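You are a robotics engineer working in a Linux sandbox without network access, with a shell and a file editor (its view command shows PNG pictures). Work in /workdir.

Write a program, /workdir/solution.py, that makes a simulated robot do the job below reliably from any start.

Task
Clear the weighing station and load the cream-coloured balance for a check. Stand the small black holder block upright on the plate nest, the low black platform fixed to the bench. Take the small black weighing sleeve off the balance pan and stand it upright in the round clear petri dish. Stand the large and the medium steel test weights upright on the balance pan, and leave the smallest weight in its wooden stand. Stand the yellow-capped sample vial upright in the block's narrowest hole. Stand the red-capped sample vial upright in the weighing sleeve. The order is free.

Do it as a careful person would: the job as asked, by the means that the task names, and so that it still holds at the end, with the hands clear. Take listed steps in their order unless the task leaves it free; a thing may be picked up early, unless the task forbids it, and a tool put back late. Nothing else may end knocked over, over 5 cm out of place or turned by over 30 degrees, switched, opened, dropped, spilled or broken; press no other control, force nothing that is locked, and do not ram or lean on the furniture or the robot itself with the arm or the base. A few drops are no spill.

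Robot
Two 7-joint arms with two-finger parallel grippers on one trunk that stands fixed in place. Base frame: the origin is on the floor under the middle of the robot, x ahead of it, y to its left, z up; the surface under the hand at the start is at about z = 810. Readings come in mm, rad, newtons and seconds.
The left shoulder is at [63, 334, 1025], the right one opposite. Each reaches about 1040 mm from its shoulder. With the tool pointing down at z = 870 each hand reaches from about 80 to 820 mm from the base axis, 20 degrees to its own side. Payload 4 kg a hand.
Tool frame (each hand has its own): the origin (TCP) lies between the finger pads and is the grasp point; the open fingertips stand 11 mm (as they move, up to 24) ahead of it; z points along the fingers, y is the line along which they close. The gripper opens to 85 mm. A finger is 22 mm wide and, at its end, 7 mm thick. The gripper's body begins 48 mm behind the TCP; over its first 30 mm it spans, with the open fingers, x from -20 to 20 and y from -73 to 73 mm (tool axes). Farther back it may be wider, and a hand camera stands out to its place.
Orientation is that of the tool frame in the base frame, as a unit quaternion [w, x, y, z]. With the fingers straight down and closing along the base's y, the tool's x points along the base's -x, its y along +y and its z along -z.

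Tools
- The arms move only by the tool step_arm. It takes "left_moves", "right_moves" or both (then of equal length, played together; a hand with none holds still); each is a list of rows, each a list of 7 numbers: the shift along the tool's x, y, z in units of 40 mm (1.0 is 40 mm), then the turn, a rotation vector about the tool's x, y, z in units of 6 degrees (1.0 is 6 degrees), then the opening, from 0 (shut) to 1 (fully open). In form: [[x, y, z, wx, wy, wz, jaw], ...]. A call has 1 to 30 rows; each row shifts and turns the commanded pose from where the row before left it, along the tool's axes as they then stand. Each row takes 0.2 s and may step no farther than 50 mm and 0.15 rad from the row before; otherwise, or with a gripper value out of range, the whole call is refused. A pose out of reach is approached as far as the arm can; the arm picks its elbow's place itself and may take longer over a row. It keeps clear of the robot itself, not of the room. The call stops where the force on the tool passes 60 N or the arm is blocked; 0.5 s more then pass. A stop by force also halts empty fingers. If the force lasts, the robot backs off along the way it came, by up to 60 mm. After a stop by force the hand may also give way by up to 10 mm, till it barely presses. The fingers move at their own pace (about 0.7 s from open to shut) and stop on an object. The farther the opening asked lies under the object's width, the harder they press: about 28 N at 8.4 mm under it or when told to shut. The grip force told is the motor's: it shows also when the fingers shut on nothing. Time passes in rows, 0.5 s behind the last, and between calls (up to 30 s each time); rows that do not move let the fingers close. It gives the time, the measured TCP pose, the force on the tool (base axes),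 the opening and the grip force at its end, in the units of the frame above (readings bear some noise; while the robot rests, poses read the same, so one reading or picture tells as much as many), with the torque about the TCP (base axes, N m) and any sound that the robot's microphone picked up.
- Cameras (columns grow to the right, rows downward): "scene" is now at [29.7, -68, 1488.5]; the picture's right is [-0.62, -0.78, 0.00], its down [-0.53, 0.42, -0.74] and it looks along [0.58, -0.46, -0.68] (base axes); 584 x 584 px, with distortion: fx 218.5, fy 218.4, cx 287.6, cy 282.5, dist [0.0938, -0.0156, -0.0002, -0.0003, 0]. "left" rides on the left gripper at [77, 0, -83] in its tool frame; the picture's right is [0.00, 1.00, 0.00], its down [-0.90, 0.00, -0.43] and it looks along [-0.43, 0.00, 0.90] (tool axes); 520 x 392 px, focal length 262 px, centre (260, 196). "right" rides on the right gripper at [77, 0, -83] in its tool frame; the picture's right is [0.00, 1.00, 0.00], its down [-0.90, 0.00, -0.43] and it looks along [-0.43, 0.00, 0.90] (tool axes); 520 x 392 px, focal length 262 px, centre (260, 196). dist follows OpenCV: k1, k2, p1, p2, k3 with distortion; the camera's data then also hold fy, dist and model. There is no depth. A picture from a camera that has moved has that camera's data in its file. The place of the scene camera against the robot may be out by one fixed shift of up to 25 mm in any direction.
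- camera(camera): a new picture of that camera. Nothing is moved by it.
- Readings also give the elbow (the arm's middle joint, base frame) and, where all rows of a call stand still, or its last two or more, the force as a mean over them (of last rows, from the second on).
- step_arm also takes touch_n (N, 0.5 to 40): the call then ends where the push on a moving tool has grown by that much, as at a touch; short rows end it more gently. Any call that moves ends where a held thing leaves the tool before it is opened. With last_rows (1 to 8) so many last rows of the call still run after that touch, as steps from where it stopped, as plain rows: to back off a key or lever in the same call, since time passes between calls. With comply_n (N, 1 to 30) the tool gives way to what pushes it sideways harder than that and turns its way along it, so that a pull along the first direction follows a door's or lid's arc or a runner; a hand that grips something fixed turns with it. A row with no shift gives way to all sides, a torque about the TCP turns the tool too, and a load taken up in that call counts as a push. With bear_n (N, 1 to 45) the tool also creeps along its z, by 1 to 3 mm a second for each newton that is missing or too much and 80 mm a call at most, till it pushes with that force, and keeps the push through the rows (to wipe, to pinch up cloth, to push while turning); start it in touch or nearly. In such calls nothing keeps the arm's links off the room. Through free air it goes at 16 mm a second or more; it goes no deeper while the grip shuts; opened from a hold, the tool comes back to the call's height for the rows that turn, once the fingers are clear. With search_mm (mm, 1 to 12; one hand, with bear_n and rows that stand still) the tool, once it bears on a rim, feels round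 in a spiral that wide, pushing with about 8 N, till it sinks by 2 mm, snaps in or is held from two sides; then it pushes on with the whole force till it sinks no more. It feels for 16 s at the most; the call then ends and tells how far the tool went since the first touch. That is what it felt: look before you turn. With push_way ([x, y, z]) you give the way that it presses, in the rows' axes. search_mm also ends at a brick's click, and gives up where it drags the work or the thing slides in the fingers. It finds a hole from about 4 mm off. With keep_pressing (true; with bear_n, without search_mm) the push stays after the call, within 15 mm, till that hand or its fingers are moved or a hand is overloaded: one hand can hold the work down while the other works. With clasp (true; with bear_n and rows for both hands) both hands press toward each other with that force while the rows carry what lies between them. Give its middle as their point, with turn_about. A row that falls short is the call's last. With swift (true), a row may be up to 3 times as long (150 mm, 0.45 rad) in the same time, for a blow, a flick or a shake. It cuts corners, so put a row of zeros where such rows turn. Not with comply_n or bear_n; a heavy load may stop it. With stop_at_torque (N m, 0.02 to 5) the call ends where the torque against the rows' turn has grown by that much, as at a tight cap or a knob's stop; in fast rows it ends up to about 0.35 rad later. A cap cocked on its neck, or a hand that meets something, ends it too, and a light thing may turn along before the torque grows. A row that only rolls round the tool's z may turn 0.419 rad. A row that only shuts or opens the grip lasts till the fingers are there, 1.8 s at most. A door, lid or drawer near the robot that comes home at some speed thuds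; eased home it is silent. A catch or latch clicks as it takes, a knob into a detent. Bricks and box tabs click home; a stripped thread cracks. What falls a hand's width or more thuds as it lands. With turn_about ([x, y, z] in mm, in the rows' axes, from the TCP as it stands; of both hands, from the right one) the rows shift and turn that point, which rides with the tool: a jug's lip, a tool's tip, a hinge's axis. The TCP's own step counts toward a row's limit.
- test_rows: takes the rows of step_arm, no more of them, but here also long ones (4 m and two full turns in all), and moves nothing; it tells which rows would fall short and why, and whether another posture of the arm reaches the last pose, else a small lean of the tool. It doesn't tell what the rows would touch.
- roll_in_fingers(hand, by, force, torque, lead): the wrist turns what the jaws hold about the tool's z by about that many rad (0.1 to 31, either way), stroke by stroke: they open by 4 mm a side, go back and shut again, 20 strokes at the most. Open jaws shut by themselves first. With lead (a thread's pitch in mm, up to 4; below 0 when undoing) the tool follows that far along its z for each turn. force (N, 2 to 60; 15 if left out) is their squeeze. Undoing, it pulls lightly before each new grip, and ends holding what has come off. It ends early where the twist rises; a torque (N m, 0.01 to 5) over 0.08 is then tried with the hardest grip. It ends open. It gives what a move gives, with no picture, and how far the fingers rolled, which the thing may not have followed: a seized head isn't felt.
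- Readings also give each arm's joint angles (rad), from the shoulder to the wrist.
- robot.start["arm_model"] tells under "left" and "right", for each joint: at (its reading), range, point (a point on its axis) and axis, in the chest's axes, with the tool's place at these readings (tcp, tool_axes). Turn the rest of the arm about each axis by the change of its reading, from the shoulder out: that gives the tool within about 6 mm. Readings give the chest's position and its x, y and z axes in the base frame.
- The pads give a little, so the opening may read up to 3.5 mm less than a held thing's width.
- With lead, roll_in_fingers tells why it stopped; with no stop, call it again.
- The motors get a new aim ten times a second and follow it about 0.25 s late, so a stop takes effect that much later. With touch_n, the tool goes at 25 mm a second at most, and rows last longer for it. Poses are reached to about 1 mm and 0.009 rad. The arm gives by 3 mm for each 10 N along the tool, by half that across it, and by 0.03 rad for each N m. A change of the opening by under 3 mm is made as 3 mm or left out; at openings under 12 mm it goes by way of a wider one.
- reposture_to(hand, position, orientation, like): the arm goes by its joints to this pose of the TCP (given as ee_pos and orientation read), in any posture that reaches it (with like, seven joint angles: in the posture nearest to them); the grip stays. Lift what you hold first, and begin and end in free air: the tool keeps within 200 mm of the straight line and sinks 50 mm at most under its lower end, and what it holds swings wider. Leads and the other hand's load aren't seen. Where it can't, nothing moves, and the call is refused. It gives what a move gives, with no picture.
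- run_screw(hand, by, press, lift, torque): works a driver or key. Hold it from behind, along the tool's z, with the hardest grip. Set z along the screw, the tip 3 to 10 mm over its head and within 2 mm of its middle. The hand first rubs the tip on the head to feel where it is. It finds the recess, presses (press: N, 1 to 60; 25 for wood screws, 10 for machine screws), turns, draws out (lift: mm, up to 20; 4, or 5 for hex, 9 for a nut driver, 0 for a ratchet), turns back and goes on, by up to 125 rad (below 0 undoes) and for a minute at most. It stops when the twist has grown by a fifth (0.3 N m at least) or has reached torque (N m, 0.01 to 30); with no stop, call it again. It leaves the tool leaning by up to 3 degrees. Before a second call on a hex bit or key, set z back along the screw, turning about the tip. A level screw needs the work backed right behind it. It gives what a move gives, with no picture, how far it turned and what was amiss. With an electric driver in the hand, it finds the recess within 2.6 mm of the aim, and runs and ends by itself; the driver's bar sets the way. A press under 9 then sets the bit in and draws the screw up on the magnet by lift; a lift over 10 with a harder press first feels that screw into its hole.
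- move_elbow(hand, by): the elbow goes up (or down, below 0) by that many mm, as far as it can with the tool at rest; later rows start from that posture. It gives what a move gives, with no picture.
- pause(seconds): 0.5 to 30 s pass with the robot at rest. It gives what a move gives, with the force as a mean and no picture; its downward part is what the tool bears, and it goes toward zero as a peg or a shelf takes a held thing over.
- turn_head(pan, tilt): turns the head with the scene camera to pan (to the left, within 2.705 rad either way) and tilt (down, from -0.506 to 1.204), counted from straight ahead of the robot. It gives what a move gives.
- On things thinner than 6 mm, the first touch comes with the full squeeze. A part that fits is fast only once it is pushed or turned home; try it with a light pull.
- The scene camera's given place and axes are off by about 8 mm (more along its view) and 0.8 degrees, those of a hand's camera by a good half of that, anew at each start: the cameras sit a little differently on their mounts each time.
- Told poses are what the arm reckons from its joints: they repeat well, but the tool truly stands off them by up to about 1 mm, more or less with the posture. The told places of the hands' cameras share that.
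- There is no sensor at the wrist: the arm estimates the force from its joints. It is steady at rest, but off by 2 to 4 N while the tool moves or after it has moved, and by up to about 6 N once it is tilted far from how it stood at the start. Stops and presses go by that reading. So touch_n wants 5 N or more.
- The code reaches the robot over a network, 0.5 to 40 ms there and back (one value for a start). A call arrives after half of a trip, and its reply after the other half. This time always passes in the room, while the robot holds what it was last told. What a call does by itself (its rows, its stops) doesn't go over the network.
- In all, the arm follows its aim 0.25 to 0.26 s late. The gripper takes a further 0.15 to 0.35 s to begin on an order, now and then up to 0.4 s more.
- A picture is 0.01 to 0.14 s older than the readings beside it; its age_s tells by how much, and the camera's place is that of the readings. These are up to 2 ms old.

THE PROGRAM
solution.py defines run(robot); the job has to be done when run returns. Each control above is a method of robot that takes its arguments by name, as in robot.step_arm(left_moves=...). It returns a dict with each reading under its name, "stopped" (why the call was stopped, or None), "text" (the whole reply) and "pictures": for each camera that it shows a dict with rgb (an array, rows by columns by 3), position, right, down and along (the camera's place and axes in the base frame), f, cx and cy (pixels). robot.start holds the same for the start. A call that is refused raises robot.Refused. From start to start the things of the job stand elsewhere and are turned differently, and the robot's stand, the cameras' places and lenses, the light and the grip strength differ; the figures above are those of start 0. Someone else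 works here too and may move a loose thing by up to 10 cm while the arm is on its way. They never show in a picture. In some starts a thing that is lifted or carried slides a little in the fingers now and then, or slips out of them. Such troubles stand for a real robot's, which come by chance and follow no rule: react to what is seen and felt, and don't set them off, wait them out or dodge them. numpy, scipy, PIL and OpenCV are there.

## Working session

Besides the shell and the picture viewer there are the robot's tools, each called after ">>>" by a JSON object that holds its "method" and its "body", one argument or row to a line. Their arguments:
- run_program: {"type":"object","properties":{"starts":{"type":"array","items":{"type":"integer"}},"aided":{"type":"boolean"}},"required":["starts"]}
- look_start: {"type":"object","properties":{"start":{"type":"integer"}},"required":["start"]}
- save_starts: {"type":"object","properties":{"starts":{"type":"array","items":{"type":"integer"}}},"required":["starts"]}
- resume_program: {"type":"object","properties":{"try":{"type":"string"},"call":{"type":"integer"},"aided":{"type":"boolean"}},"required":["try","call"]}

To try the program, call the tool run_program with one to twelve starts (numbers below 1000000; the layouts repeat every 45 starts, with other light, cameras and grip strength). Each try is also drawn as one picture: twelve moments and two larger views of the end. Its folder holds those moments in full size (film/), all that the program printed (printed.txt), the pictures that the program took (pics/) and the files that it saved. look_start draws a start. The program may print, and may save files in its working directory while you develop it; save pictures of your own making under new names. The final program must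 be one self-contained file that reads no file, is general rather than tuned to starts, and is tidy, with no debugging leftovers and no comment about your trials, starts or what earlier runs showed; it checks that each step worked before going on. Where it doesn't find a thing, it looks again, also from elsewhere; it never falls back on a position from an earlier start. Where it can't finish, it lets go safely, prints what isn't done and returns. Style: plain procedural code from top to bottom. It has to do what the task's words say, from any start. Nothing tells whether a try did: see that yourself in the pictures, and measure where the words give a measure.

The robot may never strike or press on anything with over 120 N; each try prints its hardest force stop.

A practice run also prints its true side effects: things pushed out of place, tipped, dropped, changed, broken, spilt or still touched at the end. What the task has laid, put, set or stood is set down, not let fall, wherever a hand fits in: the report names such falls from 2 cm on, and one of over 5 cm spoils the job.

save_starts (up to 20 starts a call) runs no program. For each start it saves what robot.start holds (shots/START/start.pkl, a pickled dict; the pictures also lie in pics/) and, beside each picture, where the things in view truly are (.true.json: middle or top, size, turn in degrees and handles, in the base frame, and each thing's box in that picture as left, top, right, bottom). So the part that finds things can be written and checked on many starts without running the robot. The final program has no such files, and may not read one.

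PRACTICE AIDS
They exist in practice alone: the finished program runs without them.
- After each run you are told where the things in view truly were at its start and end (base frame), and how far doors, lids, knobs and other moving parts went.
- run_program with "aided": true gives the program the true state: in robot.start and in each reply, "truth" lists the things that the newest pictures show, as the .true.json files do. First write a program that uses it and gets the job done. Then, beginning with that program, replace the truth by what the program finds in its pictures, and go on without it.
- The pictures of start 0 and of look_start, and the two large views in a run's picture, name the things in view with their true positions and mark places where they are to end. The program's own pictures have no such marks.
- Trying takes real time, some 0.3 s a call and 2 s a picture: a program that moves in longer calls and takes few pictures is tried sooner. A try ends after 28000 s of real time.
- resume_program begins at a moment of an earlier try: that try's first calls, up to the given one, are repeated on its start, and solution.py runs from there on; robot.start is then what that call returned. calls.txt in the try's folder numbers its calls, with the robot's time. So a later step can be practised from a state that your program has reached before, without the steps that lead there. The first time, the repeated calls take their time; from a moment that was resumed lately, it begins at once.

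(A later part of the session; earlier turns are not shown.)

```bash
cd /workdir; grep '^##' runs/010_start1/log.txt | cut -c1-190
```

```text
## t32 p6 < fit_bench [785.9,-223.1,44.3] 0.45
## t56 p18   measure dish views 12 r 3 sure 2.22 bench [130.9,-43.5,810.0] shift [-1.2,0.6] err[-1.4,0.6] 
## t56 p18   measure dish views 12 r 3 sure 1.03 bench [-5.7,-198.9,810.0] shift [-0.5,1.1] err[11.3,-205.9] 
## t56 p18   measure dish views 12 r 3 sure 1.06 bench [10.1,-193.3,810.0] shift [-2.2,-1.8] err[18.6,-190.8] 
## t56 p18   measure dish views 12 r 3 sure 0.92 bench [57.1,316.9,810.0] shift [-1.8,0.1] err[-307.9,204.1] 
## t56 p18   measure dish views 12 r 3 sure 1.16 bench [18.2,540.1,810.0] shift [-0.8,-1.1] err[-492.9,334.8] 
## t56 p18 < identify dish True
## t56 p18   measure block views 12 r 3 sure 2.85 bench [232.1,225.5,810.0] shift [-0.2,-1.2] err[0.6,-0.3] dturn 1.0 
## t56 p18   measure block views 12 r 3 sure 1.67 bench [232.7,226.3,810.0] shift [3.6,-4.2] err[0.4,0.7] dturn -178.2 
## t56 p18   measure block views 12 r 3 sure 1.61 bench [211.8,242.0,810.0] shift [-2.2,0.1] err[-25.4,-2.9] dturn -91.6 
## t56 p18   measure block views 12 r 3 sure 1.08 bench [239.5,235.3,810.0] shift [2.1,-1.1] err[-1.1,11.8] dturn -122.0 
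## t56 p18   measure block views 12 r 3 sure 1.32 bench [218.2,222.4,810.0] shift [0.1,-1.2] err[-7.1,-12.3] dturn -132.5 
## t56 p18 < identify block True
## t56 p18   measure red vial views 12 r 3 sure 3.19 bench [-69.1,358.2,810.0] shift [-0.4,0.4] err[-0.6,-0.7] 
## t56 p18 < identify red vial True
## t56 p18   measure yellow vial views 12 r 3 sure 3.08 bench [-13.2,-63.8,810.0] shift [0.9,-1.4] err[336.7,-260.4] 
## t56 p18   measure yellow vial views 12 r 3 sure 0.91 bench [189.0,-242.8,810.0] shift [0.5,-0.6] err[606.3,-244.7] 
## t56 p18   measure yellow vial views 12 r 3 sure 1.05 bench [107.4,-258.6,810.0] shift [-1.2,-0.4] err[559.6,-313.4] 
## t56 p18   measure yellow vial views 12 r 3 sure 0.99 bench [0.0,83.0,810.0] shift [-0.2,1.0] err[242.6,-147.0] 
## t56 p18   measure yellow vial views 12 r 3 sure 0.91 bench [-31.9,124.4,810.0] shift [-1.1,1.9] err[190.7,-140.2] 
## t56 p18 < identify yellow vial True
## t56 p18   measure large weight views 12 r 3 sure 1.89 bench [-151.9,368.8,810.0] shift [-0.5,0.5] err[0.3,-0.5] 
## t56 p18   measure large weight views 12 r 3 sure 1.18 bench [-32.8,-197.9,810.0] shift [0.6,0.8] err[484.4,-318.3] 
## t56 p18   measure large weight views 12 r 3 sure 1.02 bench [22.8,354.4,810.0] shift [-1.5,-0.5] err[134.3,112.5] 
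## t56 p18   measure large weight views 12 r 3 sure 1.23 bench [32.6,-198.3,810.0] shift [-0.8,-1.4] err[531.1,-272.4] 
## t56 p18   measure large weight views 12 r 3 sure 1.07 bench [-19.8,156.5,810.0] shift [-0.1,0.1] err[243.7,-57.9] 
## t89 p20   measure large weight views 2 r 7 sure 0.46 bench [-158.2,369.6,810.0] shift [-5.1,-3.9] err[48.2,-86.4] 
## t98 p22   measure large weight views 2 r 7 sure 0.75 bench [34.4,-202.5,810.0] shift [4.2,-1.8] err[588.3,-356.2] 
## t98 p22 < identify large weight False
## t98 p22   measure medium weight views 12 r 3 sure 2.30 bench [24.9,355.1,810.0] shift [-0.5,1.5] err[-0.7,-0.5] 
## t98 p22   measure medium weight views 12 r 3 sure 1.58 bench [-149.6,370.4,810.0] shift [0.0,3.2] err[-135.2,-112.8] 
## t98 p22   measure medium weight views 12 r 3 sure 1.04 bench [-25.1,126.8,810.0] shift [2.0,-0.6] err[124.8,-197.7] 
## t98 p22   measure medium weight views 12 r 3 sure 1.22 bench [-20.5,157.3,810.0] shift [-1.2,0.2] err[106.6,-172.8] 
## t98 p22   measure medium weight views 12 r 3 sure 1.06 bench [-117.9,-189.2,810.0] shift [0.1,0.9] err[281.9,-487.2] 
## t98 p22 < identify medium weight True
## t98 p22   measure sleeve views 12 r 3 sure 1.87 bench [322.9,453.3,868.0] shift [0.5,-0.8] err[-0.7,0.2] 
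## t98 p22   measure sleeve views 12 r 3 sure 1.22 bench [370.5,391.8,810.0] shift [-3.4,1.2] err[76.4,-9.8] 
## t98 p22   measure sleeve views 12 r 3 sure 0.87 bench [265.8,395.3,810.0] shift [0.9,1.9] err[-0.3,-81.2] 
## t98 p22   measure sleeve views 12 r 3 sure 0.90 bench [336.7,391.9,810.0] shift [-0.5,-1.5] err[52.3,-33.5] 
## t98 p22   measure sleeve views 12 r 3 sure 0.96 bench [427.3,375.1,810.0] shift [0.6,-0.5] err[128.4,18.5] 
## t125 p24   measure sleeve views 2 r 7 sure 1.28 bench [325.2,455.9,868.0] shift [-0.2,3.5] err[-0.9,3.7] 
## t125 p24 < identify sleeve True
## t125 p24 > search_around [40.0,565.0,830.0] ['large weight']
## t133 p26   measure large weight views 2 r 3 sure 0.89 bench [-75.7,482.8,810.0] shift [0.0,-1.9] err[26.9,52.0] 
## t144 p28   measure large weight views 2 r 7 sure 0.46 bench [-66.7,481.5,810.0] shift [7.2,5.4] err[34.2,57.4] 
## t144 p28 < identify large weight False
## t144 p28 > search_around [170.0,500.0,830.0] ['large weight']
## t152 p30   measure large weight views 2 r 3 sure 0.91 bench [144.8,468.5,810.0] shift [1.4,1.9] err[193.3,197.4] 
## t152 p30   measure large weight views 2 r 3 sure 1.00 bench [225.6,515.4,856.0] shift [-1.5,-0.9] err[217.5,287.6] 
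## t156 p32   measure large weight views 2 r 7 sure 0.68 bench [230.1,521.1,856.0] shift [-0.8,7.2] err[216.7,294.9] 
## t162 p34   measure large weight views 2 r 7 sure 0.97 bench [137.1,469.2,810.0] shift [-6.0,-4.9] err[187.3,192.5] 
## t162 p34 < identify large weight False
## t162 p34 > search_around [45.0,435.0,830.0] ['large weight']
## t167 p36   measure large weight views 2 r 3 sure 1.16 bench [149.7,483.4,810.0] shift [1.1,3.1] err[186.3,211.4] 
## t167 p36   measure large weight views 2 r 3 sure 1.02 bench [162.5,489.5,810.0] shift [-0.1,1.5] err[191.1,224.8] 
## t178 p38   measure large weight views 2 r 7 sure 0.75 bench [143.9,482.6,810.0] shift [-3.6,-4.6] err[182.7,206.8] 
## t188 p40   measure large weight views 2 r 7 sure 0.45 bench [159.6,481.4,810.0] shift [3.6,-7.8] err[194.7,217.0] 
## t188 p40 < identify large weight False
## t188 p40 > search_around [-80.0,500.0,830.0] ['large weight']
## t195 p42   measure large weight views 2 r 3 sure 1.88 bench [-127.4,466.7,810.0] shift [-1.1,0.0] err[1.6,4.2] 
## t202 p44   measure large weight views 2 r 7 sure 1.51 bench [-129.1,465.2,810.0] shift [-0.1,-2.2] err[1.5,1.9] 
## t202 p44 < identify large weight True
## t202 p44 > carry block right pick [783.0,98.4,859.6,9.0,46.0] place [780.3,-230.3,888.6,48.3,46.0] cost 0.28 final True gap 65.00
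## t225 p45   measure block views 1 r 7 sure 2.46 bench [231.4,225.7,810.0] shift [-0.6,-0.4] err[-0.1,-0.7] dturn 0.2 
## t225 p45   measure block views 1 r 7 sure 2.46 bench [231.4,225.7,810.0] shift [0.0,0.0] err[-0.1,-0.7] dturn 0.2 
## t227 p46   measure block views 1 r 7 sure 2.12 bench [231.9,226.7,810.0] shift [-0.4,1.1] err[-0.4,0.5] dturn 0.6 
## t227 p46   measure block views 2 r 7 sure 2.51 bench [231.3,225.9,810.0] shift [0.1,-1.0] err[-0.3,-0.5] dturn 0.2 
## t234 p46 < pick_up True 50.70
## t234 p46 > set_down block 9
## t258 p46 < touch_down -0.91
## t262 p47   measure block views 1 r 7 sure 2.12 bench [1.1,0.1,839.0] shift [0.8,0.9] err[-0.2,0.0] dturn 0.7 
## t262 p47 < set_down held False 65.20
## t262 p47 > carry sleeve right pick [689.1,322.5,899.6,46.0,46.0] place [901.4,-159.6,845.6,-18.8,46.0] cost 1.06 final True gap 33.50
## t269 p48   measure sleeve views 1 r 7 sure 1.52 bench [323.6,453.8,868.0] shift [0.4,-2.6] err[-0.6,1.1] 
## t269 p48   measure sleeve views 1 r 7 sure 1.52 bench [323.6,453.8,868.0] shift [0.0,0.0] err[-0.6,1.1] 
## t271 p49   measure sleeve views 1 r 7 sure 1.73 bench [322.8,453.3,868.0] shift [-0.2,-0.9] err[-0.8,0.2] 
## t271 p49   measure sleeve views 2 r 7 sure 1.78 bench [323.1,453.4,868.0] shift [0.1,0.2] err[-0.7,0.5] 
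## t277 p49 < pick_up True 19.60
## t277 p49 > set_down sleeve 9
## t284 p50   measure dish views 1 r 7 sure 2.38 bench [131.9,-44.4,810.0] shift [1.4,0.1] err[-0.1,0.7] 
## t297 p50 < touch_down 0.10
## t301 p51   measure sleeve views 1 r 7 sure 1.58 bench [131.7,-44.9,814.0] shift [0.1,-0.5] err[0.1,0.2] 
## t301 p51   measure dish views 1 r 7 sure 2.53 bench [131.9,-44.2,810.0] shift [-0.1,0.1] err[-0.2,0.8] 
## t301 p51 < set_down held False 33.60
## t301 p51 > carry medium weight left pick [547.4,44.4,842.3,10.0,30.0] place [682.2,318.9,900.3,-11.1,30.0] cost 0.28 final True gap 32.00
## t318 p51 NO ROUTE left [474.6,53.2,1200.7,-34.0,10.1] [503.1,36.6,921.3,10.0,30.0]
## t318 p51 > straighten_arm left
## t323 p51 NO ROUTE left [474.4,53.0,1200.3,-33.9,10.2] [503.1,36.6,921.3,10.0,30.0]
## t323 p51 TRAVEL FAILED left [503.1,36.6,921.3,10.0,30.0] [474.4,53.0,1200.3,-33.9,10.2]
## t323 p51 < pick_up False 85.10
## t323 p51 > carry large weight left pick [360.5,15.5,844.3,-5.8,30.0] place [682.2,318.9,902.3,-11.1,30.0] cost 0.55 final True gap 36.00
## t331 p52   measure large weight views 1 r 7 sure 2.25 bench [-129.0,468.1,810.0] shift [-2.0,2.1] err[-0.5,4.1] 
## t331 p52   measure large weight views 1 r 7 sure 2.25 bench [-129.0,468.1,810.0] shift [0.0,0.0] err[-0.5,4.1] 
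## t332 p53   measure large weight views 1 r 7 sure 2.19 bench [-127.9,467.1,810.0] shift [1.5,0.0] err[1.0,4.1] 
## t332 p53   measure large weight views 2 r 7 sure 2.45 bench [-128.0,467.2,810.0] shift [-0.1,0.0] err[0.8,4.1] 
## t339 p53 < pick_up True 21.60
## t339 p53 > set_down large weight 9
## t357 p53 < touch_down 9.26
## t360 p53 < set_down held True 21.60
## t360 p53 > set_down large weight 35
## t375 p53 < touch_down 11.56
## t379 p54   measure large weight views 1 r 7 sure 2.09 bench [303.6,320.1,810.0] shift [2.5,2.6] err[0.6,3.2] 
## t379 p54 < set_down held False 36.10
## t379 p54 > carry red vial right pick [477.3,-16.9,861.7,-13.7,38.0] place [903.8,-164.2,868.7,11.1,38.0] cost 0.63 final True gap 29.00
## t401 p55   measure red vial views 1 r 7 sure 2.88 bench [-68.4,358.6,810.0] shift [0.2,0.8] err[-0.3,0.1] 
## t401 p55   measure red vial views 1 r 7 sure 2.88 bench [-68.4,358.6,810.0] shift [0.0,0.0] err[-0.3,0.1] 
## t403 p56   measure red vial views 1 r 7 sure 3.02 bench [-68.8,358.4,810.0] shift [-0.1,-0.4] err[-0.4,-0.3] 
## t403 p56   measure red vial views 2 r 7 sure 3.27 bench [-68.7,358.5,810.0] shift [0.0,0.1] err[-0.4,-0.2] 
## t409 p56 < pick_up True 14.80
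## t409 p56 > set_down red vial 9
## t415 p57   measure sleeve views 1 r 7 sure 1.67 bench [131.0,-45.2,814.0] shift [-0.2,-0.8] err[-0.2,-0.5] 
## t415 p57   measure red vial views 1 r 7 sure 2.90 bench [100.4,-23.9,857.5] shift [0.2,0.0] err[0.1,0.0] tilt 1 in hand
## t431 p57 < touch_down 16.90
## t448 p57 < touch_down -0.20
## t452 p58   measure red vial views 1 r 7 sure 2.89 bench [132.1,-45.5,817.0] shift [1.0,0.6] err[-1.2,0.1] 
## t452 p58 < set_down held False 29.10
## t452 p58 > carry yellow vial right pick [817.3,-284.4,866.7,53.9,38.0] place [762.2,-227.0,920.7,28.5,38.0] cost 1.91 final True gap 29.00
## t457 p59   measure yellow vial views 1 r 7 sure 2.90 bench [-12.8,-63.9,810.0] shift [0.4,0.2] err[0.1,-0.2] 
## t457 p59   measure yellow vial views 1 r 7 sure 2.90 bench [-12.8,-63.9,810.0] shift [0.0,0.0] err[0.1,-0.2] 
## t459 p60   measure yellow vial views 1 r 7 sure 3.45 bench [-12.7,-63.8,810.0] shift [0.0,0.1] err[0.1,-0.0] 
## t459 p60   measure yellow vial views 2 r 7 sure 3.52 bench [-12.8,-63.9,810.0] shift [0.0,-0.1] err[0.1,-0.2] 
## t465 p60 < pick_up True 14.30
## t465 p60 > set_down yellow vial 9
## t470 p61   measure block views 1 r 7 sure 2.38 bench [0.6,-0.1,839.0] shift [-0.2,-0.5] err[-0.4,-0.5] dturn 0.7 
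## t470 p61   measure yellow vial views 1 r 7 sure 2.77 bench [-47.8,23.6,914.2] shift [0.9,1.0] err[-0.4,0.2] tilt 2 in hand
## t484 p61 < touch_down 29.70
## t495 p61 < touch_down 29.70
## t512 p61 < touch_down 2.30
## t516 p62   measure yellow vial views 1 r 7 sure 3.45 bench [-12.9,12.8,864.0] shift [-0.5,0.1] err[-0.1,0.1] 
## t516 p62   measure block views 1 r 7 sure 1.39 bench [0.4,-0.7,839.0] shift [0.2,-0.6] err[0.8,-0.1] dturn 3.8 
## t516 p62 < set_down held False 29.10
## t516 p62 > carry large weight left pick [768.7,214.6,843.7,21.0,38.0] place [681.7,314.1,901.7,28.9,38.0] cost 0.13 final True gap 36.00
## t532 p63   measure large weight views 1 r 7 sure 1.27 bench [302.1,320.2,810.0] shift [-1.1,-1.0] err[-0.6,2.2] 
## t532 p63   measure large weight views 1 r 7 sure 1.27 bench [302.1,320.2,810.0] shift [0.0,0.0] err[-0.6,2.2] 
## t533 p64   measure large weight views 1 r 7 sure 1.86 bench [302.6,321.1,810.0] shift [-0.2,1.0] err[-0.8,3.2] 
## t533 p64   measure large weight views 2 r 7 sure 1.74 bench [302.4,320.4,810.0] shift [0.2,-0.6] err[-0.6,2.6] 
## t540 p64 < pick_up True 22.10
## t540 p64 > set_down large weight 9
## t556 p64 < touch_down -2.17
## t561 p65   measure large weight views 1 r 7 sure 2.04 bench [312.6,456.1,868.0] shift [-2.1,2.2] err[-2.0,2.9] 
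## t561 p65 < set_down held False 36.10
## t561 p65 > carry medium weight left pick [549.4,43.2,842.4,30.0,22.0] place [644.0,305.9,900.4,7.7,22.0] cost 0.31 final True gap 32.00
## t566 p66   measure medium weight views 1 r 7 sure 2.27 bench [27.1,357.1,810.0] shift [0.1,3.0] err[-0.6,2.5] 
## t566 p66   measure medium weight views 1 r 7 sure 2.27 bench [27.1,357.1,810.0] shift [0.0,0.0] err[-0.6,2.5] 
## t568 p67   measure medium weight views 1 r 7 sure 1.68 bench [27.5,357.1,810.0] shift [0.2,0.2] err[-0.3,2.7] 
## t568 p67   measure medium weight views 2 r 7 sure 2.17 bench [27.5,357.1,810.0] shift [0.0,0.0] err[-0.3,2.7] 
## t574 p67 < pick_up True 17.90
## t574 p67 > set_down medium weight 9
## t590 p67 < touch_down -2.36
## t594 p68   measure medium weight views 1 r 7 sure 1.90 bench [277.6,474.8,868.0] shift [-0.5,2.0] err[-0.0,3.5] 
## t594 p68 < set_down held False 31.60
## t594 p68 > check_work
## t622 p70   measure dish views 2 r 7 sure 1.92 bench [135.4,-43.6,810.0] shift [2.0,2.9] err[1.8,3.7] 
## t622 p70   measure red vial views 2 r 7 sure 1.75 bench [135.4,-44.1,817.0] shift [1.4,3.2] err[0.2,3.3] 
## t622 p70   measure filled sleeve views 2 r 7 sure 1.51 bench [136.9,-47.8,814.0] shift [6.0,2.4] err[3.8,1.8] 
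## t625 p72   measure block views 2 r 7 sure 2.01 bench [-0.3,-0.8,839.0] shift [-0.4,-0.5] err[0.5,-0.6] dturn 1.2 
## t625 p72   measure yellow vial views 2 r 7 sure 2.82 bench [-13.1,12.3,864.0] shift [0.2,-0.5] err[0.2,-0.4] 
## t648 p74   measure large weight views 2 r 7 sure 1.41 bench [312.0,454.1,868.0] shift [1.0,-1.9] err[-1.0,1.1] 
## t648 p74   measure medium weight views 2 r 7 sure 1.52 bench [277.9,474.1,868.0] shift [0.8,-0.2] err[0.7,3.2] 
```

```bash
cd /workdir; for s in 6 15 23; do echo == $s; grep '^##' runs/010_start$s/log.txt | grep -vE 'r 3 sure|identify' | cut -c1-160 | head -70; done
```

```text
== 6
## t30 p6 < fit_bench [764.8,448.0,89.0] 0.39
## t122 p20   measure sleeve views 2 r 7 sure 1.73 bench [275.1,468.7,868.0] shift [0.2,-0.2] err[1.2,-1.7] 
## t122 p20 > carry block left pick [531.0,741.5,861.4,22.9,22.0] place [760.2,444.6,890.4,39.5,22.0] cost 0.04 final True gap 65.00
## t128 p21   measure block views 1 r 7 sure 2.26 bench [292.9,231.6,810.0] shift [-0.8,-1.0] err[0.4,-2.7] dturn 0.9 
## t128 p21   measure block views 1 r 7 sure 2.26 bench [292.9,231.6,810.0] shift [0.0,0.0] err[0.4,-2.7] dturn 0.9 
## t129 p22   measure block views 1 r 7 sure 2.18 bench [293.4,231.3,810.0] shift [0.2,0.5] err[0.7,-2.2] dturn -0.2 
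## t129 p22   measure block views 2 r 7 sure 2.43 bench [293.3,231.3,810.0] shift [0.0,-0.1] err[0.7,-2.4] dturn -0.2 
## t136 p22 < pick_up True 45.90
## t136 p22 > set_down block 9
## t151 p22 < touch_down 14.13
## t153 p22 < set_down held True 45.90
## t153 p22 > set_down block 35
## t167 p23   measure block views 1 r 7 sure 2.30 bench [98.0,119.7,810.0] shift [0.2,-2.0] err[0.7,-1.6] dturn 1.2 
## t167 p23 < set_down held False 65.20
## t167 p23 > carry sleeve left pick [291.9,723.3,901.3,29.1,30.0] place [697.0,753.3,847.3,33.6,30.0] cost 0.08 final True gap 33.50
## t173 p24   measure sleeve views 1 r 7 sure 1.53 bench [274.6,469.3,868.0] shift [-0.6,-0.5] err[0.5,-2.2] 
## t173 p24   measure sleeve views 1 r 7 sure 1.53 bench [274.6,469.3,868.0] shift [0.0,0.0] err[0.5,-2.2] 
## t174 p25   measure sleeve views 1 r 7 sure 1.69 bench [274.6,469.4,868.0] shift [-0.1,0.0] err[0.4,-2.2] 
## t174 p25   measure sleeve views 2 r 7 sure 1.81 bench [274.6,469.3,868.0] shift [0.1,0.0] err[0.5,-2.2] 
## t180 p25 < pick_up True 19.30
## t180 p25 > set_down sleeve 9
## t186 p26   measure dish views 1 r 7 sure 2.95 bench [308.3,63.4,810.0] shift [0.6,-0.4] err[0.7,-1.7] 
## t200 p26 < touch_down -0.02
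## t204 p27   measure sleeve views 1 r 7 sure 1.60 bench [306.5,62.0,814.0] shift [1.4,-1.8] err[0.0,-1.5] 
## t204 p27   measure dish views 1 r 7 sure 2.67 bench [308.0,63.8,810.0] shift [-0.4,-0.2] err[0.3,-2.0] 
## t204 p27 < set_down held False 33.30
## t204 p27 > carry large weight left pick [562.6,345.9,844.3,32.2,30.0] place [288.0,760.6,902.3,31.7,30.0] cost 0.17 final True gap 36.00
## t211 p28   measure large weight views 1 r 7 sure 2.12 bench [-101.7,195.5,810.0] shift [-0.2,-1.8] err[0.4,-1.6] 
## t211 p28   measure large weight views 1 r 7 sure 2.12 bench [-101.7,195.5,810.0] shift [0.0,0.0] err[0.4,-1.6] 
## t212 p29   measure large weight views 1 r 7 sure 2.17 bench [-101.2,195.0,810.0] shift [0.5,0.5] err[0.9,-1.1] 
## t212 p29   measure large weight views 2 r 7 sure 2.40 bench [-101.3,195.1,810.0] shift [-0.1,-0.1] err[0.8,-1.2] 
## t219 p29 < pick_up True 22.10
## t219 p29 > set_down large weight 9
## t237 p29 < touch_down 1.40
## t241 p30   measure large weight views 1 r 7 sure 2.17 bench [309.9,472.2,868.0] shift [0.8,-2.6] err[0.9,-1.9] 
## t241 p30 < set_down held False 35.60
## t241 p30 > carry medium weight left pick [440.7,436.4,842.4,-34.9,22.0] place [292.8,723.2,900.4,89.7,22.0] cost 0.38 final True gap 32.00
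## t247 p31   measure medium weight views 1 r 7 sure 2.19 bench [-17.8,319.1,810.0] shift [0.0,-1.6] err[0.4,-1.7] 
## t247 p31   measure medium weight views 1 r 7 sure 2.19 bench [-17.8,319.1,810.0] shift [0.0,0.0] err[0.4,-1.7] 
## t249 p32   measure medium weight views 1 r 7 sure 1.83 bench [-17.6,319.4,810.0] shift [-0.2,0.1] err[0.2,-1.6] 
## t249 p32   measure medium weight views 2 r 7 sure 2.25 bench [-17.6,319.4,810.0] shift [0.0,0.0] err[0.2,-1.6] 
## t255 p32 < pick_up True 17.90
## t255 p32 > set_down medium weight 9
## t273 p32 < touch_down -2.50
## t277 p33   measure medium weight views 1 r 7 sure 1.74 bench [274.9,471.2,868.0] shift [1.8,-1.6] err[1.6,-0.9] 
## t277 p33 < set_down held False 32.50
## t277 p33 > carry red vial left pick [415.8,358.2,862.4,65.2,22.0] place [700.3,752.0,869.4,33.4,22.0] cost 0.51 final True gap 29.00
## t285 p34   measure red vial views 1 r 7 sure 2.94 bench [-90.7,344.2,810.0] shift [1.1,-2.8] err[0.8,-1.5] 
## t285 p34   measure red vial views 1 r 7 sure 2.94 bench [-90.7,344.2,810.0] shift [0.0,0.0] err[0.8,-1.5] 
## t286 p35   measure red vial views 1 r 7 sure 3.03 bench [-90.6,343.9,810.0] shift [0.2,0.1] err[1.0,-1.4] 
## t286 p35   measure red vial views 2 r 7 sure 3.31 bench [-90.7,344.1,810.0] shift [-0.1,-0.1] err[0.9,-1.5] 
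## t293 p35 < pick_up True 14.30
## t293 p35 > set_down red vial 9
## t298 p36   measure sleeve views 1 r 7 sure 1.72 bench [306.3,62.0,814.0] shift [0.0,-0.2] err[0.0,-1.7] 
## t298 p36   measure red vial views 1 r 7 sure 2.94 bench [283.3,91.9,859.5] shift [1.8,-1.6] err[1.0,-2.5] tilt 1 in hand
## t314 p36 < touch_down -0.27
## t319 p37   measure red vial views 1 r 7 sure 3.00 bench [306.4,62.7,817.0] shift [-0.6,0.1] err[0.4,-1.6] 
## t319 p37 < set_down held False 29.10
## t319 p37 > carry block left pick [640.5,544.8,861.4,21.2,22.0] place [759.8,449.8,890.4,-30.5,22.0] cost 0.10 final True gap 65.00
## t323 p38   measure block views 1 r 7 sure 2.31 bench [98.3,119.9,810.0] shift [-0.1,0.2] err[0.6,-1.3] dturn 1.2 
## t323 p38   measure block views 1 r 7 sure 2.31 bench [98.3,119.9,810.0] shift [0.0,0.0] err[0.6,-1.3] dturn 1.2 
## t325 p39   measure block views 1 r 7 sure 2.31 bench [98.0,119.7,810.0] shift [0.1,-0.2] err[0.7,-1.6] dturn 1.2 
## t325 p39   measure block views 2 r 7 sure 2.56 bench [98.1,119.7,810.0] shift [0.0,0.1] err[0.7,-1.4] dturn 1.2 
## t332 p39 < pick_up True 45.90
## t332 p39 > set_down block 9
## t351 p39 < touch_down 0.28
## t355 p40   measure block views 1 r 7 sure 2.28 bench [-2.0,-0.9,839.0] shift [0.9,-2.0] err[-0.5,-1.5] dturn 0.9 
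## t355 p40 < set_down held False 65.20
## t355 p40 > carry yellow vial left pick [758.2,649.8,867.3,24.6,30.0] place [776.4,448.6,921.3,9.4,30.0] cost 0.49 final True gap 29.00
## t360 p41   measure yellow vial views 1 r 7 sure 3.01 bench [204.5,1.4,810.0] shift [0.2,-0.2] err[0.9,-2.0] 
== 15
## t12 p0 > straighten_arm left
## t43 p6 < fit_bench [823.8,-189.4,44.9] 0.47
## t123 p20   measure sleeve views 2 r 7 sure 1.76 bench [269.7,481.9,868.0] shift [0.2,2.6] err[-0.3,2.4] 
## t123 p20 > carry sleeve left pick [665.5,347.5,898.0,-18.7,54.0] place [939.5,18.8,844.0,-29.6,54.0] cost 1.14 final True gap 33.50
## t131 p21   measure sleeve views 1 r 7 sure 1.79 bench [269.9,482.7,868.0] shift [-0.4,0.8] err[-0.7,3.1] 
## t131 p21   measure sleeve views 1 r 7 sure 1.79 bench [269.9,482.7,868.0] shift [0.0,0.0] err[-0.7,3.1] 
## t133 p22   measure sleeve views 1 r 7 sure 1.75 bench [269.3,482.6,868.0] shift [-0.4,-0.5] err[-1.1,2.6] 
## t133 p22   measure sleeve views 2 r 7 sure 1.94 bench [269.4,482.5,868.0] shift [0.1,0.0] err[-0.9,2.6] 
## t138 p22 < pick_up True 19.70
## t138 p22 > set_down sleeve 9
## t146 p23   measure dish views 1 r 7 sure 2.12 bench [234.4,55.5,810.0] shift [1.8,2.6] err[0.7,2.6] 
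## t161 p23 < touch_down 0.01
## t165 p24   measure sleeve views 1 r 7 sure 1.64 bench [236.5,56.1,814.0] shift [1.1,1.9] err[-0.2,2.5] 
## t165 p24   measure dish views 1 r 7 sure 1.57 bench [234.8,56.6,810.0] shift [-0.5,1.0] err[0.2,3.6] 
## t165 p24 < set_down held False 33.50
## t165 p24 > carry large weight left pick [600.8,47.8,844.3,2.7,30.0] place [719.5,354.8,902.3,-7.9,30.0] cost 0.19 final True gap 36.00
## t171 p25   measure large weight views 1 r 7 sure 2.14 bench [13.8,322.6,810.0] shift [-1.8,3.0] err[-0.9,2.1] 
## t171 p25   measure large weight views 1 r 7 sure 2.14 bench [13.8,322.6,810.0] shift [0.0,0.0] err[-0.9,2.1] 
## t172 p26   measure large weight views 1 r 7 sure 1.83 bench [14.1,321.6,810.0] shift [0.9,-0.5] err[-0.1,1.6] 
## t172 p26   measure large weight views 2 r 7 sure 2.21 bench [13.9,321.8,810.0] shift [-0.2,0.0] err[-0.3,1.6] 
## t179 p26 < pick_up True 21.60
## t179 p26 > set_down large weight 9
## t195 p26 < touch_down -2.24
## t200 p27   measure large weight views 1 r 7 sure 2.20 bench [314.9,452.9,868.0] shift [1.8,1.6] err[0.2,1.6] 
## t200 p27 < set_down held False 35.90
## t200 p27 > carry medium weight left pick [394.9,106.6,842.4,16.8,22.0] place [681.3,342.7,900.4,1.2,22.0] cost 0.31 final True gap 32.00
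## t208 p28   measure medium weight views 1 r 7 sure 2.43 bench [-92.4,511.9,810.0] shift [-2.9,3.0] err[-0.7,1.9] 
## t208 p28   measure medium weight views 1 r 7 sure 2.43 bench [-92.4,511.9,810.0] shift [0.0,0.0] err[-0.7,1.9] 
## t209 p29   measure medium weight views 1 r 7 sure 2.06 bench [-92.2,511.0,810.0] shift [0.8,-0.5] err[0.1,1.4] 
## t209 p29   measure medium weight views 2 r 7 sure 2.49 bench [-92.3,511.1,810.0] shift [-0.1,0.0] err[-0.1,1.4] 
## t216 p29 < pick_up True 17.60
## t216 p29 > set_down medium weight 9
## t235 p29 < touch_down -1.82
## t240 p30   measure medium weight views 1 r 7 sure 2.02 bench [278.3,473.9,868.0] shift [0.6,1.9] err[0.4,2.7] 
## t240 p30 < set_down held False 31.60
## t240 p30 > carry red vial right pick [532.5,86.1,857.0,71.8,62.0] place [940.4,16.4,864.0,11.4,62.0] cost 1.21 final True gap 29.00
## t267 p31   measure red vial views 1 r 7 sure 2.92 bench [-2.9,405.1,810.0] shift [-0.8,1.9] err[0.1,1.0] 
## t267 p31   measure red vial views 1 r 7 sure 2.92 bench [-2.9,405.1,810.0] shift [0.0,0.0] err[0.1,1.0] 
## t268 p32   measure red vial views 1 r 7 sure 2.76 bench [-3.4,405.1,810.0] shift [-0.4,-0.4] err[-0.3,0.6] 
## t268 p32   measure red vial views 2 r 7 sure 3.14 bench [-3.3,405.2,810.0] shift [0.0,0.1] err[-0.3,0.7] 
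## t274 p32 < pick_up True 14.30
## t274 p32 > set_down red vial 9
## t280 p33   measure sleeve views 1 r 7 sure 0.99 bench [235.8,56.1,814.0] shift [-0.5,-0.5] err[-0.7,2.0] 
## t280 p33 > forget sleeve
## t280 p33 < set_down held True 14.30
## t280 p33 > set_down red vial 35
## t298 p33 < touch_down 0.56
## t303 p34   measure red vial views 1 r 7 sure 2.92 bench [99.9,170.1,810.0] shift [-0.1,0.0] err[-0.5,1.4] 
## t303 p34 < set_down held False 29.20
## t303 p34 > search_around [236.5,56.1,829.0] ['sleeve']
## t338 p38   measure sleeve views 2 r 7 sure 1.82 bench [236.0,55.9,814.0] shift [-0.5,0.6] err[-0.4,2.0] 
## t338 p38 > carry red vial left pick [770.9,12.7,859.0,-74.6,54.0] place [941.4,21.2,866.0,-19.3,54.0] cost 0.75 final True gap 29.00
## t351 p39   measure red vial views 1 r 7 sure 2.60 bench [102.4,169.9,810.0] shift [1.9,1.6] err[1.4,3.0] 
## t351 p39   measure red vial views 1 r 7 sure 2.60 bench [102.4,169.9,810.0] shift [0.0,0.0] err[1.4,3.0] 
## t352 p40   measure red vial views 1 r 7 sure 2.63 bench [101.9,169.8,810.0] shift [-0.2,-0.4] err[1.1,2.6] 
## t352 p40   measure red vial views 2 r 7 sure 2.89 bench [102.1,169.8,810.0] shift [0.1,0.1] err[1.3,2.7] 
## t359 p40 < pick_up True 14.30
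## t359 p40 > set_down red vial 9
## t363 p41   measure sleeve views 1 r 7 sure 1.30 bench [237.1,56.1,814.0] shift [0.6,0.9] err[0.2,2.9] 
## t363 p41   measure red vial views 1 r 7 sure 2.88 bench [222.1,88.9,860.1] shift [1.9,2.0] err[0.4,2.7] in hand
## t381 p41 < touch_down 0.06
## t386 p42   measure red vial views 1 r 7 sure 2.97 bench [237.2,55.9,817.0] shift [0.2,0.0] err[0.4,2.9] 
## t386 p42 < set_down held False 29.20
## t386 p42 > carry block left pick [886.1,276.1,859.6,30.8,46.0] place [768.2,150.8,859.6,-44.5,46.0] cost 3.70 final False gap 60.00
## t395 p43   measure block views 1 r 7 sure 2.45 bench [380.2,285.7,810.0] shift [-2.2,2.2] err[-1.7,1.7] dturn 1.5 
## t395 p43   measure block views 1 r 7 sure 2.45 bench [380.2,285.7,810.0] shift [0.0,0.0] err[-1.7,1.7] dturn 1.5 
## t397 p44   measure block views 1 r 7 sure 2.21 bench [380.1,284.9,810.0] shift [0.5,-0.6] err[-1.2,1.1] dturn 1.5 
## t397 p44   measure block views 2 r 7 sure 2.53 bench [380.2,285.0,810.0] shift [0.0,0.1] err[-1.2,1.2] dturn 1.9 
## t404 p44 < pick_up True 50.80
## t404 p44 > set_down block 9
== 23
## t12 p0 > straighten_arm left
## t36 p6 < fit_bench [349.8,-716.2,-0.0] 0.41
## t124 p20   measure sleeve views 2 r 7 sure 1.66 bench [282.3,473.1,868.0] shift [-0.1,-0.1] err[-0.4,-0.7] 
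## t124 p20 > carry sleeve right pick [623.0,-240.5,901.3,-21.3,30.0] place [690.7,-762.8,847.3,-34.5,30.0] cost 0.06 final True gap 33.50
## t131 p21   measure sleeve views 1 r 7 sure 1.40 bench [282.8,472.3,868.0] shift [0.5,-0.8] err[0.1,-1.4] 
## t131 p21   measure sleeve views 1 r 7 sure 1.40 bench [282.8,472.3,868.0] shift [0.0,0.0] err[0.1,-1.4] 
## t132 p22   measure sleeve views 1 r 7 sure 1.66 bench [283.4,472.4,868.0] shift [0.6,0.1] err[0.8,-1.3] 
## t132 p22   measure sleeve views 2 r 7 sure 1.69 bench [283.1,472.4,868.0] shift [-0.4,0.0] err[0.4,-1.3] 
## t138 p22 < pick_up True 19.90
## t138 p22 > set_down sleeve 9
## t144 p23   measure dish views 1 r 7 sure 2.32 bench [348.5,-50.5,810.0] shift [0.5,0.1] err[0.1,-1.0] 
## t156 p23 < touch_down -0.31
## t160 p24   measure sleeve views 1 r 7 sure 1.56 bench [348.5,-51.2,814.0] shift [0.0,-0.8] err[0.1,-0.8] 
## t160 p24   measure dish views 1 r 7 sure 2.51 bench [347.8,-50.2,810.0] shift [-0.8,0.2] err[-0.6,-0.8] 
## t160 p24 < set_down held False 33.90
## t160 p24 > carry block right pick [677.5,-378.1,861.4,-10.9,22.0] place [344.2,-713.4,890.4,-43.4,22.0] cost 0.07 final True gap 65.00
## t166 p25   measure block views 1 r 7 sure 2.18 bench [334.5,336.6,810.0] shift [-0.8,-0.1] err[-0.9,-1.0] dturn 0.9 
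## t166 p25   measure block views 1 r 7 sure 2.18 bench [334.5,336.6,810.0] shift [0.0,0.0] err[-0.9,-1.0] dturn 0.9 
## t168 p26   measure block views 1 r 7 sure 2.27 bench [335.5,335.8,810.0] shift [1.0,-0.8] err[0.1,-1.8] dturn 0.1 
## t168 p26   measure block views 2 r 7 sure 2.35 bench [335.1,335.9,810.0] shift [-0.4,0.1] err[-0.2,-1.7] dturn 0.1 
## t174 p26 < pick_up True 45.80
## t174 p26 > set_down block 9
## t189 p26 < touch_down 0.20
## t194 p27   measure block views 1 r 7 sure 2.16 bench [1.4,-1.0,839.0] shift [1.4,-1.0] err[-0.1,-1.4] dturn 0.0 
## t194 p27 < set_down held False 65.50
## t194 p27 > carry yellow vial right pick [457.3,-642.6,867.3,-68.5,30.0] place [325.3,-714.9,921.3,-25.1,30.0] cost 0.57 final True gap 29.00
## t200 p28   measure yellow vial views 1 r 7 sure 3.08 bench [112.1,66.6,810.0] shift [-0.1,-1.4] err[-0.6,-1.5] 
## t200 p28   measure yellow vial views 1 r 7 sure 3.08 bench [112.1,66.6,810.0] shift [0.0,0.0] err[-0.6,-1.5] 
## t202 p29   measure yellow vial views 1 r 7 sure 3.17 bench [112.1,67.0,810.0] shift [0.0,0.4] err[-0.6,-1.2] 
## t202 p29   measure yellow vial views 2 r 7 sure 3.46 bench [112.1,66.9,810.0] shift [0.0,-0.1] err[-0.6,-1.3] 
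## t208 p29 < pick_up True 14.30
## t208 p29 > set_down yellow vial 9
## t213 p30   measure block views 1 r 7 sure 2.45 bench [1.1,-1.3,839.0] shift [-0.2,-0.2] err[-0.4,-1.7] dturn -0.4 
## t213 p30   measure yellow vial views 1 r 7 sure 2.40 bench [-51.3,16.0,914.5] shift [-1.1,0.0] err[0.2,-0.6] tilt 1 in hand
## t224 p30 < touch_down 28.25
## t234 p30 < touch_down 28.25
## t244 p30 < touch_down 28.15
## t252 p30 < touch_down 28.75
## t263 p30 < touch_down 28.25
## t272 p30 < touch_down 28.55
## t281 p30 < touch_down 28.65
## t294 p30 < touch_down 28.65
## t303 p30 < touch_down 28.75
## t313 p30 < touch_down 28.65
## t326 p30 < touch_down 28.75
## t337 p30 < touch_down 28.75
## t348 p30 < touch_down 28.95
## t357 p30 < touch_down 29.05
## t367 p30 < touch_down 29.05
## t370 p30 < set_down held True 13.60
## t370 p30 > set_down yellow vial 35
## t385 p30 < touch_down 0.85
## t389 p31   measure yellow vial views 1 r 7 sure 3.13 bench [1.1,-131.4,810.0] shift [1.1,-1.4] err[-0.1,-0.8] 
## t389 p31 < set_down held False 29.00
## t389 p31 > carry red vial right pick [402.1,-411.3,862.4,-74.0,22.0] place [692.4,-764.2,869.4,-34.5,22.0] cost 0.58 final True gap 29.00
## t398 p32   measure red vial views 1 r 7 sure 2.85 bench [57.3,298.9,810.0] shift [0.6,-1.8] err[0.0,-1.4] 
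## t398 p32   measure red vial views 1 r 7 sure 2.85 bench [57.3,298.9,810.0] shift [0.0,0.0] err[0.0,-1.4] 
## t400 p33   measure red vial views 1 r 7 sure 2.97 bench [56.8,299.1,810.0] shift [-0.5,0.2] err[-0.5,-1.2] 
## t400 p33   measure red vial views 2 r 7 sure 3.22 bench [56.9,299.1,810.0] shift [0.1,0.0] err[-0.4,-1.2] 
## t407 p33 < pick_up True 14.30
## t407 p33 > set_down red vial 9
## t411 p34   measure sleeve views 1 r 7 sure 1.60 bench [348.4,-51.1,814.0] shift [-0.1,0.1] err[0.0,-0.7] 
## t411 p34   measure red vial views 1 r 7 sure 2.80 bench [317.1,-29.7,858.8] shift [-0.2,-0.1] err[0.6,-1.3] in hand
## t429 p34 < touch_down -0.51
## t433 p35   measure red vial views 1 r 7 sure 2.95 bench [347.6,-51.1,817.0] shift [-0.8,0.0] err[0.3,-0.7] 
## t433 p35 < set_down held False 28.30
## t433 p35 > carry large weight left pick [244.4,-525.7,841.0,-108.2,54.0] place [650.0,-258.6,899.0,-24.7,54.0] cost 0.63 final True gap 36.00
## t458 p36   measure large weight views 1 r 7 sure 1.96 bench [-105.7,181.0,810.0] shift [0.0,-0.8] err[0.4,3.3] 
## t458 p36   measure large weight views 1 r 7 sure 1.96 bench [-105.7,181.0,810.0] shift [0.0,0.0] err[0.4,3.3] 
## t460 p37   measure large weight views 1 r 7 sure 1.51 bench [-105.8,181.2,810.0] shift [-0.1,0.1] err[0.3,3.5] 
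```

```bash
cd /workdir; grep -n 'touch_down 9.26' runs/010_start1/log.txt; awk '/t339 p53 > set_down/,/t379 p54 < set_down/' runs/010_start1/log.txt | sed 's/stopped in row/STOP/; s/(\(right\|left\) hand): //; s/the force on the tool changed/touch/' | cut -c1-210; echo; awk '/t136 p22 > set_down/,/t167 p23 < set_down/' runs/010_start6/log.txt | sed 's/stopped in row/STOP/; s/(\(right\|left\) hand): //; s/the force on the tool changed/touch/' | cut -c1-210
```

```text
253:## t357 p53 < touch_down 9.26
## t339 p53 > set_down large weight 9
196 step l 2 t340.0 [367.2,16.3,905.1] F [-2.6,0.2,-1.2] gap 21.6 31.9 q [1.4,0.4,0.4,2.1,0.7,0.4,-1.6]  
197 step l 7 t342.1 [584.1,12.7,979.6] F [-2.5,-0.7,-1.5] gap 21.6 31.7 q [0.6,0.5,0.0,1.6,0.3,0.6,-0.6]  
198 step l 9 t344.4 [639.5,327.7,932.6] F [-0.3,-1.3,-0.9] gap 21.6 32.0 q [-0.3,0.5,-0.3,1.8,0.1,0.4,0.2]  
199 step l 2 t345.3 [683.4,319.2,931.8] F [-2.4,-0.5,0.3] gap 21.6 32.3 q [-0.2,0.6,-0.3,1.6,0.1,0.4,0.2]  
200 step l 1 t346.0 [682.8,319.1,933.2] F [-0.7,-1.9,-2.4] gap 21.6 32.0 q [-0.2,0.6,-0.3,1.6,0.1,0.4,0.2]  
201 step l 4 t347.3 [682.3,318.8,914.1] F [-1.9,0.6,-0.8] gap 21.6 31.6 q [-0.2,0.6,-0.3,1.7,0.1,0.4,0.1]  
202 step l 3 t348.4 [682.3,318.1,915.0] F [0.2,1.2,-0.1] gap 21.6 32.1 q [-0.2,0.6,-0.3,1.7,0.1,0.4,0.2]  
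203 step l 3 t349.5 [682.3,318.9,914.2] F [0.0,0.2,-1.6] gap 21.6 31.4 q [-0.2,0.6,-0.3,1.7,0.1,0.4,0.2]  
204 step l 3 t350.6 [683.3,318.9,915.2] F [-1.0,-0.7,0.4] gap 21.6 31.6 q [-0.2,0.6,-0.3,1.7,0.1,0.4,0.2]  
205 step l 3 t351.7 [682.5,318.8,914.9] F [-0.8,-0.5,-0.8] gap 21.6 31.4 q [-0.2,0.6,-0.3,1.7,0.1,0.4,0.1]  
206 step l 15 t353.5 [683.2,318.9,912.0] F [-1.1,1.8,2.1] gap 21.6 31.5 q [-0.2,0.6,-0.3,1.7,0.1,0.4,0.1] STOP 6 touch by as much as was asked; the commanded pose now li 
207 step l 4 t354.8 [683.1,318.9,911.8] F [-0.7,1.6,2.6] gap 21.6 31.6 q [-0.2,0.6,-0.3,1.7,0.1,0.4,0.1]  
208 step l 1 t355.5 [682.4,318.6,913.5] F [-1.5,1.0,0.3] gap 21.6 32.0 q [-0.2,0.6,-0.3,1.7,0.1,0.4,0.1]  
209 step l 14 t357.1 [682.5,318.8,911.9] F [-0.9,-2.5,2.5] gap 21.6 31.7 q [-0.2,0.6,-0.3,1.7,0.1,0.4,0.1] STOP 6 touch by as much as was asked; the commanded pose now li 
## t357 p53 < touch_down 9.26
210 step l 4 t358.5 [682.5,318.8,911.7] F [-0.7,-2.6,2.9] gap 21.6 32.2 q [-0.2,0.6,-0.3,1.7,0.1,0.4,0.1]  
211 step l 3 t359.6 [683.2,318.8,925.9] F [-3.1,-0.9,-2.1] gap 21.6 32.2 q [-0.2,0.6,-0.3,1.7,0.1,0.4,0.2]  
## t360 p53 < set_down held True 21.60
## t360 p53 > set_down large weight 35
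212 step l 4 t361.7 [767.2,215.2,911.7] F [-0.7,-0.1,-0.7] gap 21.6 31.6 q [0.2,0.8,0.1,1.3,0.1,0.6,-0.3]  
213 step l 2 t362.7 [767.3,214.2,875.0] F [-0.8,-0.3,1.2] gap 21.6 32.5 q [0.3,0.8,0.1,1.4,0.1,0.5,-0.3]  
214 step l 1 t364.2 [767.4,214.4,874.9] F [-2.7,-1.2,-1.4] gap 21.6 31.4 q [0.2,0.8,0.1,1.4,0.1,0.5,-0.3]  
215 step l 4 t365.5 [767.7,214.0,856.4] F [-2.8,-1.7,-1.2] gap 21.6 31.6 q [0.3,0.8,0.1,1.4,0.1,0.4,-0.3]  
216 step l 3 t366.6 [767.8,214.0,856.2] F [-3.1,-1.8,-1.0] gap 21.6 31.5 q [0.3,0.8,0.1,1.4,0.1,0.4,-0.3]  
217 step l 3 t367.7 [767.8,215.1,856.9] F [-2.3,-1.2,-0.3] gap 21.6 31.4 q [0.3,0.8,0.1,1.4,0.1,0.4,-0.3]  
218 step l 3 t368.8 [767.1,214.3,856.8] F [-2.6,-1.2,0.2] gap 21.6 31.9 q [0.3,0.8,0.1,1.4,0.1,0.4,-0.3]  
219 step l 3 t369.9 [767.3,214.3,856.7] F [-2.5,-1.2,0.4] gap 21.6 32.3 q [0.3,0.8,0.1,1.4,0.1,0.4,-0.3]  
220 step l 15 t371.5 [768.1,214.2,856.2] F [-2.5,-2.3,1.1] gap 21.6 31.1 q [0.2,0.8,0.1,1.4,0.1,0.4,-0.3] STOP 5 touch by as much as was asked; the commanded pose now li 
221 step l 4 t372.8 [768.0,214.2,856.2] F [-2.2,-2.5,0.5] gap 21.6 31.8 q [0.2,0.8,0.1,1.4,0.1,0.4,-0.3]  
222 step l 1 t373.5 [767.6,214.1,858.9] F [-2.4,-1.3,0.0] gap 21.6 32.2 q [0.2,0.8,0.1,1.4,0.1,0.4,-0.3]  
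223 step l 17 t375.2 [768.0,214.2,856.2] F [-3.5,0.3,1.9] gap 21.6 32.0 q [0.3,0.8,0.1,1.4,0.1,0.4,-0.3] STOP 6 touch by as much as was asked; the commanded pose now li 
## t375 p53 < touch_down 11.56
224 step l 4 t376.5 [768.0,214.2,856.2] F [-3.7,0.2,1.7] gap 21.6 32.0 q [0.2,0.8,0.1,1.4,0.1,0.4,-0.3]  
225 step l 4 t378.2 [768.0,214.2,856.2] F [-3.4,0.2,1.6] gap 36.1 0.1 q [0.2,0.8,0.1,1.4,0.1,0.4,-0.3]  
226 step l 3 t379.3 [767.6,214.5,885.5] F [-1.6,-0.8,0.4] gap 36.1 0.0 q [0.2,0.8,0.1,1.3,0.1,0.5,-0.3]  
## t379 p54   measure large weight views 1 r 7 sure 2.09 bench [303.6,320.1,810.0] shift [2.5,2.6] err[0.6,3.2] 
## t379 p54 < set_down held False 36.10

## t136 p22 > set_down block 9
66 step l 3 t137.4 [530.1,741.3,948.0] F [0.1,1.5,-1.9] gap 45.9 44.4 q [-0.9,0.6,-0.2,1.4,-0.0,0.8,0.4]  
67 step l 11 t140.8 [760.4,445.6,947.6] F [0.1,0.8,-0.7] gap 45.9 44.6 q [-0.0,0.8,0.1,1.0,0.2,1.0,-0.7]  
68 step l 1 t141.6 [760.5,445.0,921.7] F [-1.5,1.5,0.2] gap 45.9 44.8 q [-0.0,0.8,0.1,1.1,0.2,0.9,-0.7]  
69 step l 1 t143.1 [759.9,442.7,918.9] F [-0.5,1.5,-1.8] gap 45.9 44.2 q [-0.0,0.8,0.1,1.0,0.2,0.9,-0.7]  
70 step l 4 t144.4 [760.2,444.4,904.6] F [0.4,1.6,1.3] gap 45.9 44.8 q [-0.0,0.9,0.1,1.1,0.2,0.9,-0.7]  
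71 step l 3 t145.5 [760.0,444.3,904.6] F [0.7,0.9,3.7] gap 45.9 44.6 q [-0.0,0.9,0.1,1.1,0.2,0.9,-0.7]  
72 step l 17 t147.0 [759.7,444.1,904.5] F [-0.6,1.4,0.5] gap 45.9 44.7 q [-0.0,0.9,0.1,1.1,0.2,0.9,-0.7] STOP 5 touch by as much as was asked; the commanded pose now li 
73 step l 4 t148.4 [759.7,443.7,904.6] F [0.2,0.9,0.3] gap 45.9 44.6 q [-0.0,0.9,0.1,1.1,0.2,0.9,-0.7]  
74 step l 1 t149.1 [758.6,444.5,905.7] F [0.0,1.5,-1.9] gap 45.9 45.2 q [-0.0,0.8,0.1,1.1,0.2,0.9,-0.7]  
75 step l 17 t150.8 [759.4,444.3,904.6] F [0.2,1.1,0.3] gap 45.9 44.5 q [-0.0,0.9,0.1,1.1,0.2,0.9,-0.7] STOP 6 touch by as much as was asked; the commanded pose now li 
## t151 p22 < touch_down 14.13
76 step l 4 t152.1 [759.4,444.3,904.5] F [0.1,1.1,0.0] gap 45.9 44.8 q [-0.0,0.9,0.1,1.1,0.2,0.9,-0.7]  
77 step l 3 t153.3 [759.8,444.3,919.3] F [-0.1,2.0,-1.3] gap 45.9 44.5 q [-0.0,0.8,0.1,1.1,0.2,0.9,-0.7]  
## t153 p22 < set_down held True 45.90
## t153 p22 > set_down block 35
78 step l 2 t154.5 [759.1,444.3,967.9] F [0.8,1.2,-1.7] gap 45.9 44.0 q [-0.0,0.8,0.1,1.0,0.2,1.1,-0.7]  
79 step l 4 t156.6 [752.1,537.6,965.0] F [-0.3,0.9,-1.5] gap 45.9 44.8 q [-0.4,0.8,-0.2,1.0,0.1,1.0,0.0]  
80 step l 4 t157.9 [638.6,546.5,911.8] F [-0.7,1.5,-1.5] gap 45.9 44.6 q [-0.4,0.6,-0.1,1.5,0.1,0.6,-0.1]  
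81 step l 1 t159.4 [640.7,548.4,892.0] F [-1.0,2.0,-1.4] gap 45.9 44.7 q [-0.4,0.6,-0.1,1.6,0.1,0.6,-0.1]  
82 step l 1 t160.1 [639.6,545.9,891.2] F [-1.1,1.9,-1.4] gap 45.9 43.9 q [-0.4,0.6,-0.1,1.6,0.1,0.6,-0.1]  
83 step l 4 t161.8 [640.2,547.4,882.8] F [-0.5,0.9,-0.1] gap 45.9 44.4 q [-0.4,0.6,-0.1,1.6,0.1,0.5,-0.1] STOP 4 touch by as much as was asked; the commanded pose now li 
84 step l 4 t163.1 [639.7,546.8,882.7] F [-0.6,1.5,0.2] gap 45.9 44.7 q [-0.4,0.6,-0.1,1.6,0.1,0.5,-0.1]  
85 step l 4 t165.8 [639.7,546.8,882.0] F [-0.2,1.1,-0.1] gap 65.2 0.0 q [-0.4,0.7,-0.1,1.6,0.1,0.5,-0.1]  
86 step l 2 t166.7 [639.3,546.3,898.7] F [0.5,1.1,0.5] gap 65.2 0.1 q [-0.4,0.6,-0.1,1.6,0.1,0.6,-0.1]  
## t167 p23   measure block views 1 r 7 sure 2.30 bench [98.0,119.7,810.0] shift [0.2,-2.0] err[0.7,-1.6] dturn 1.2 
## t167 p23 < set_down held False 65.20
```

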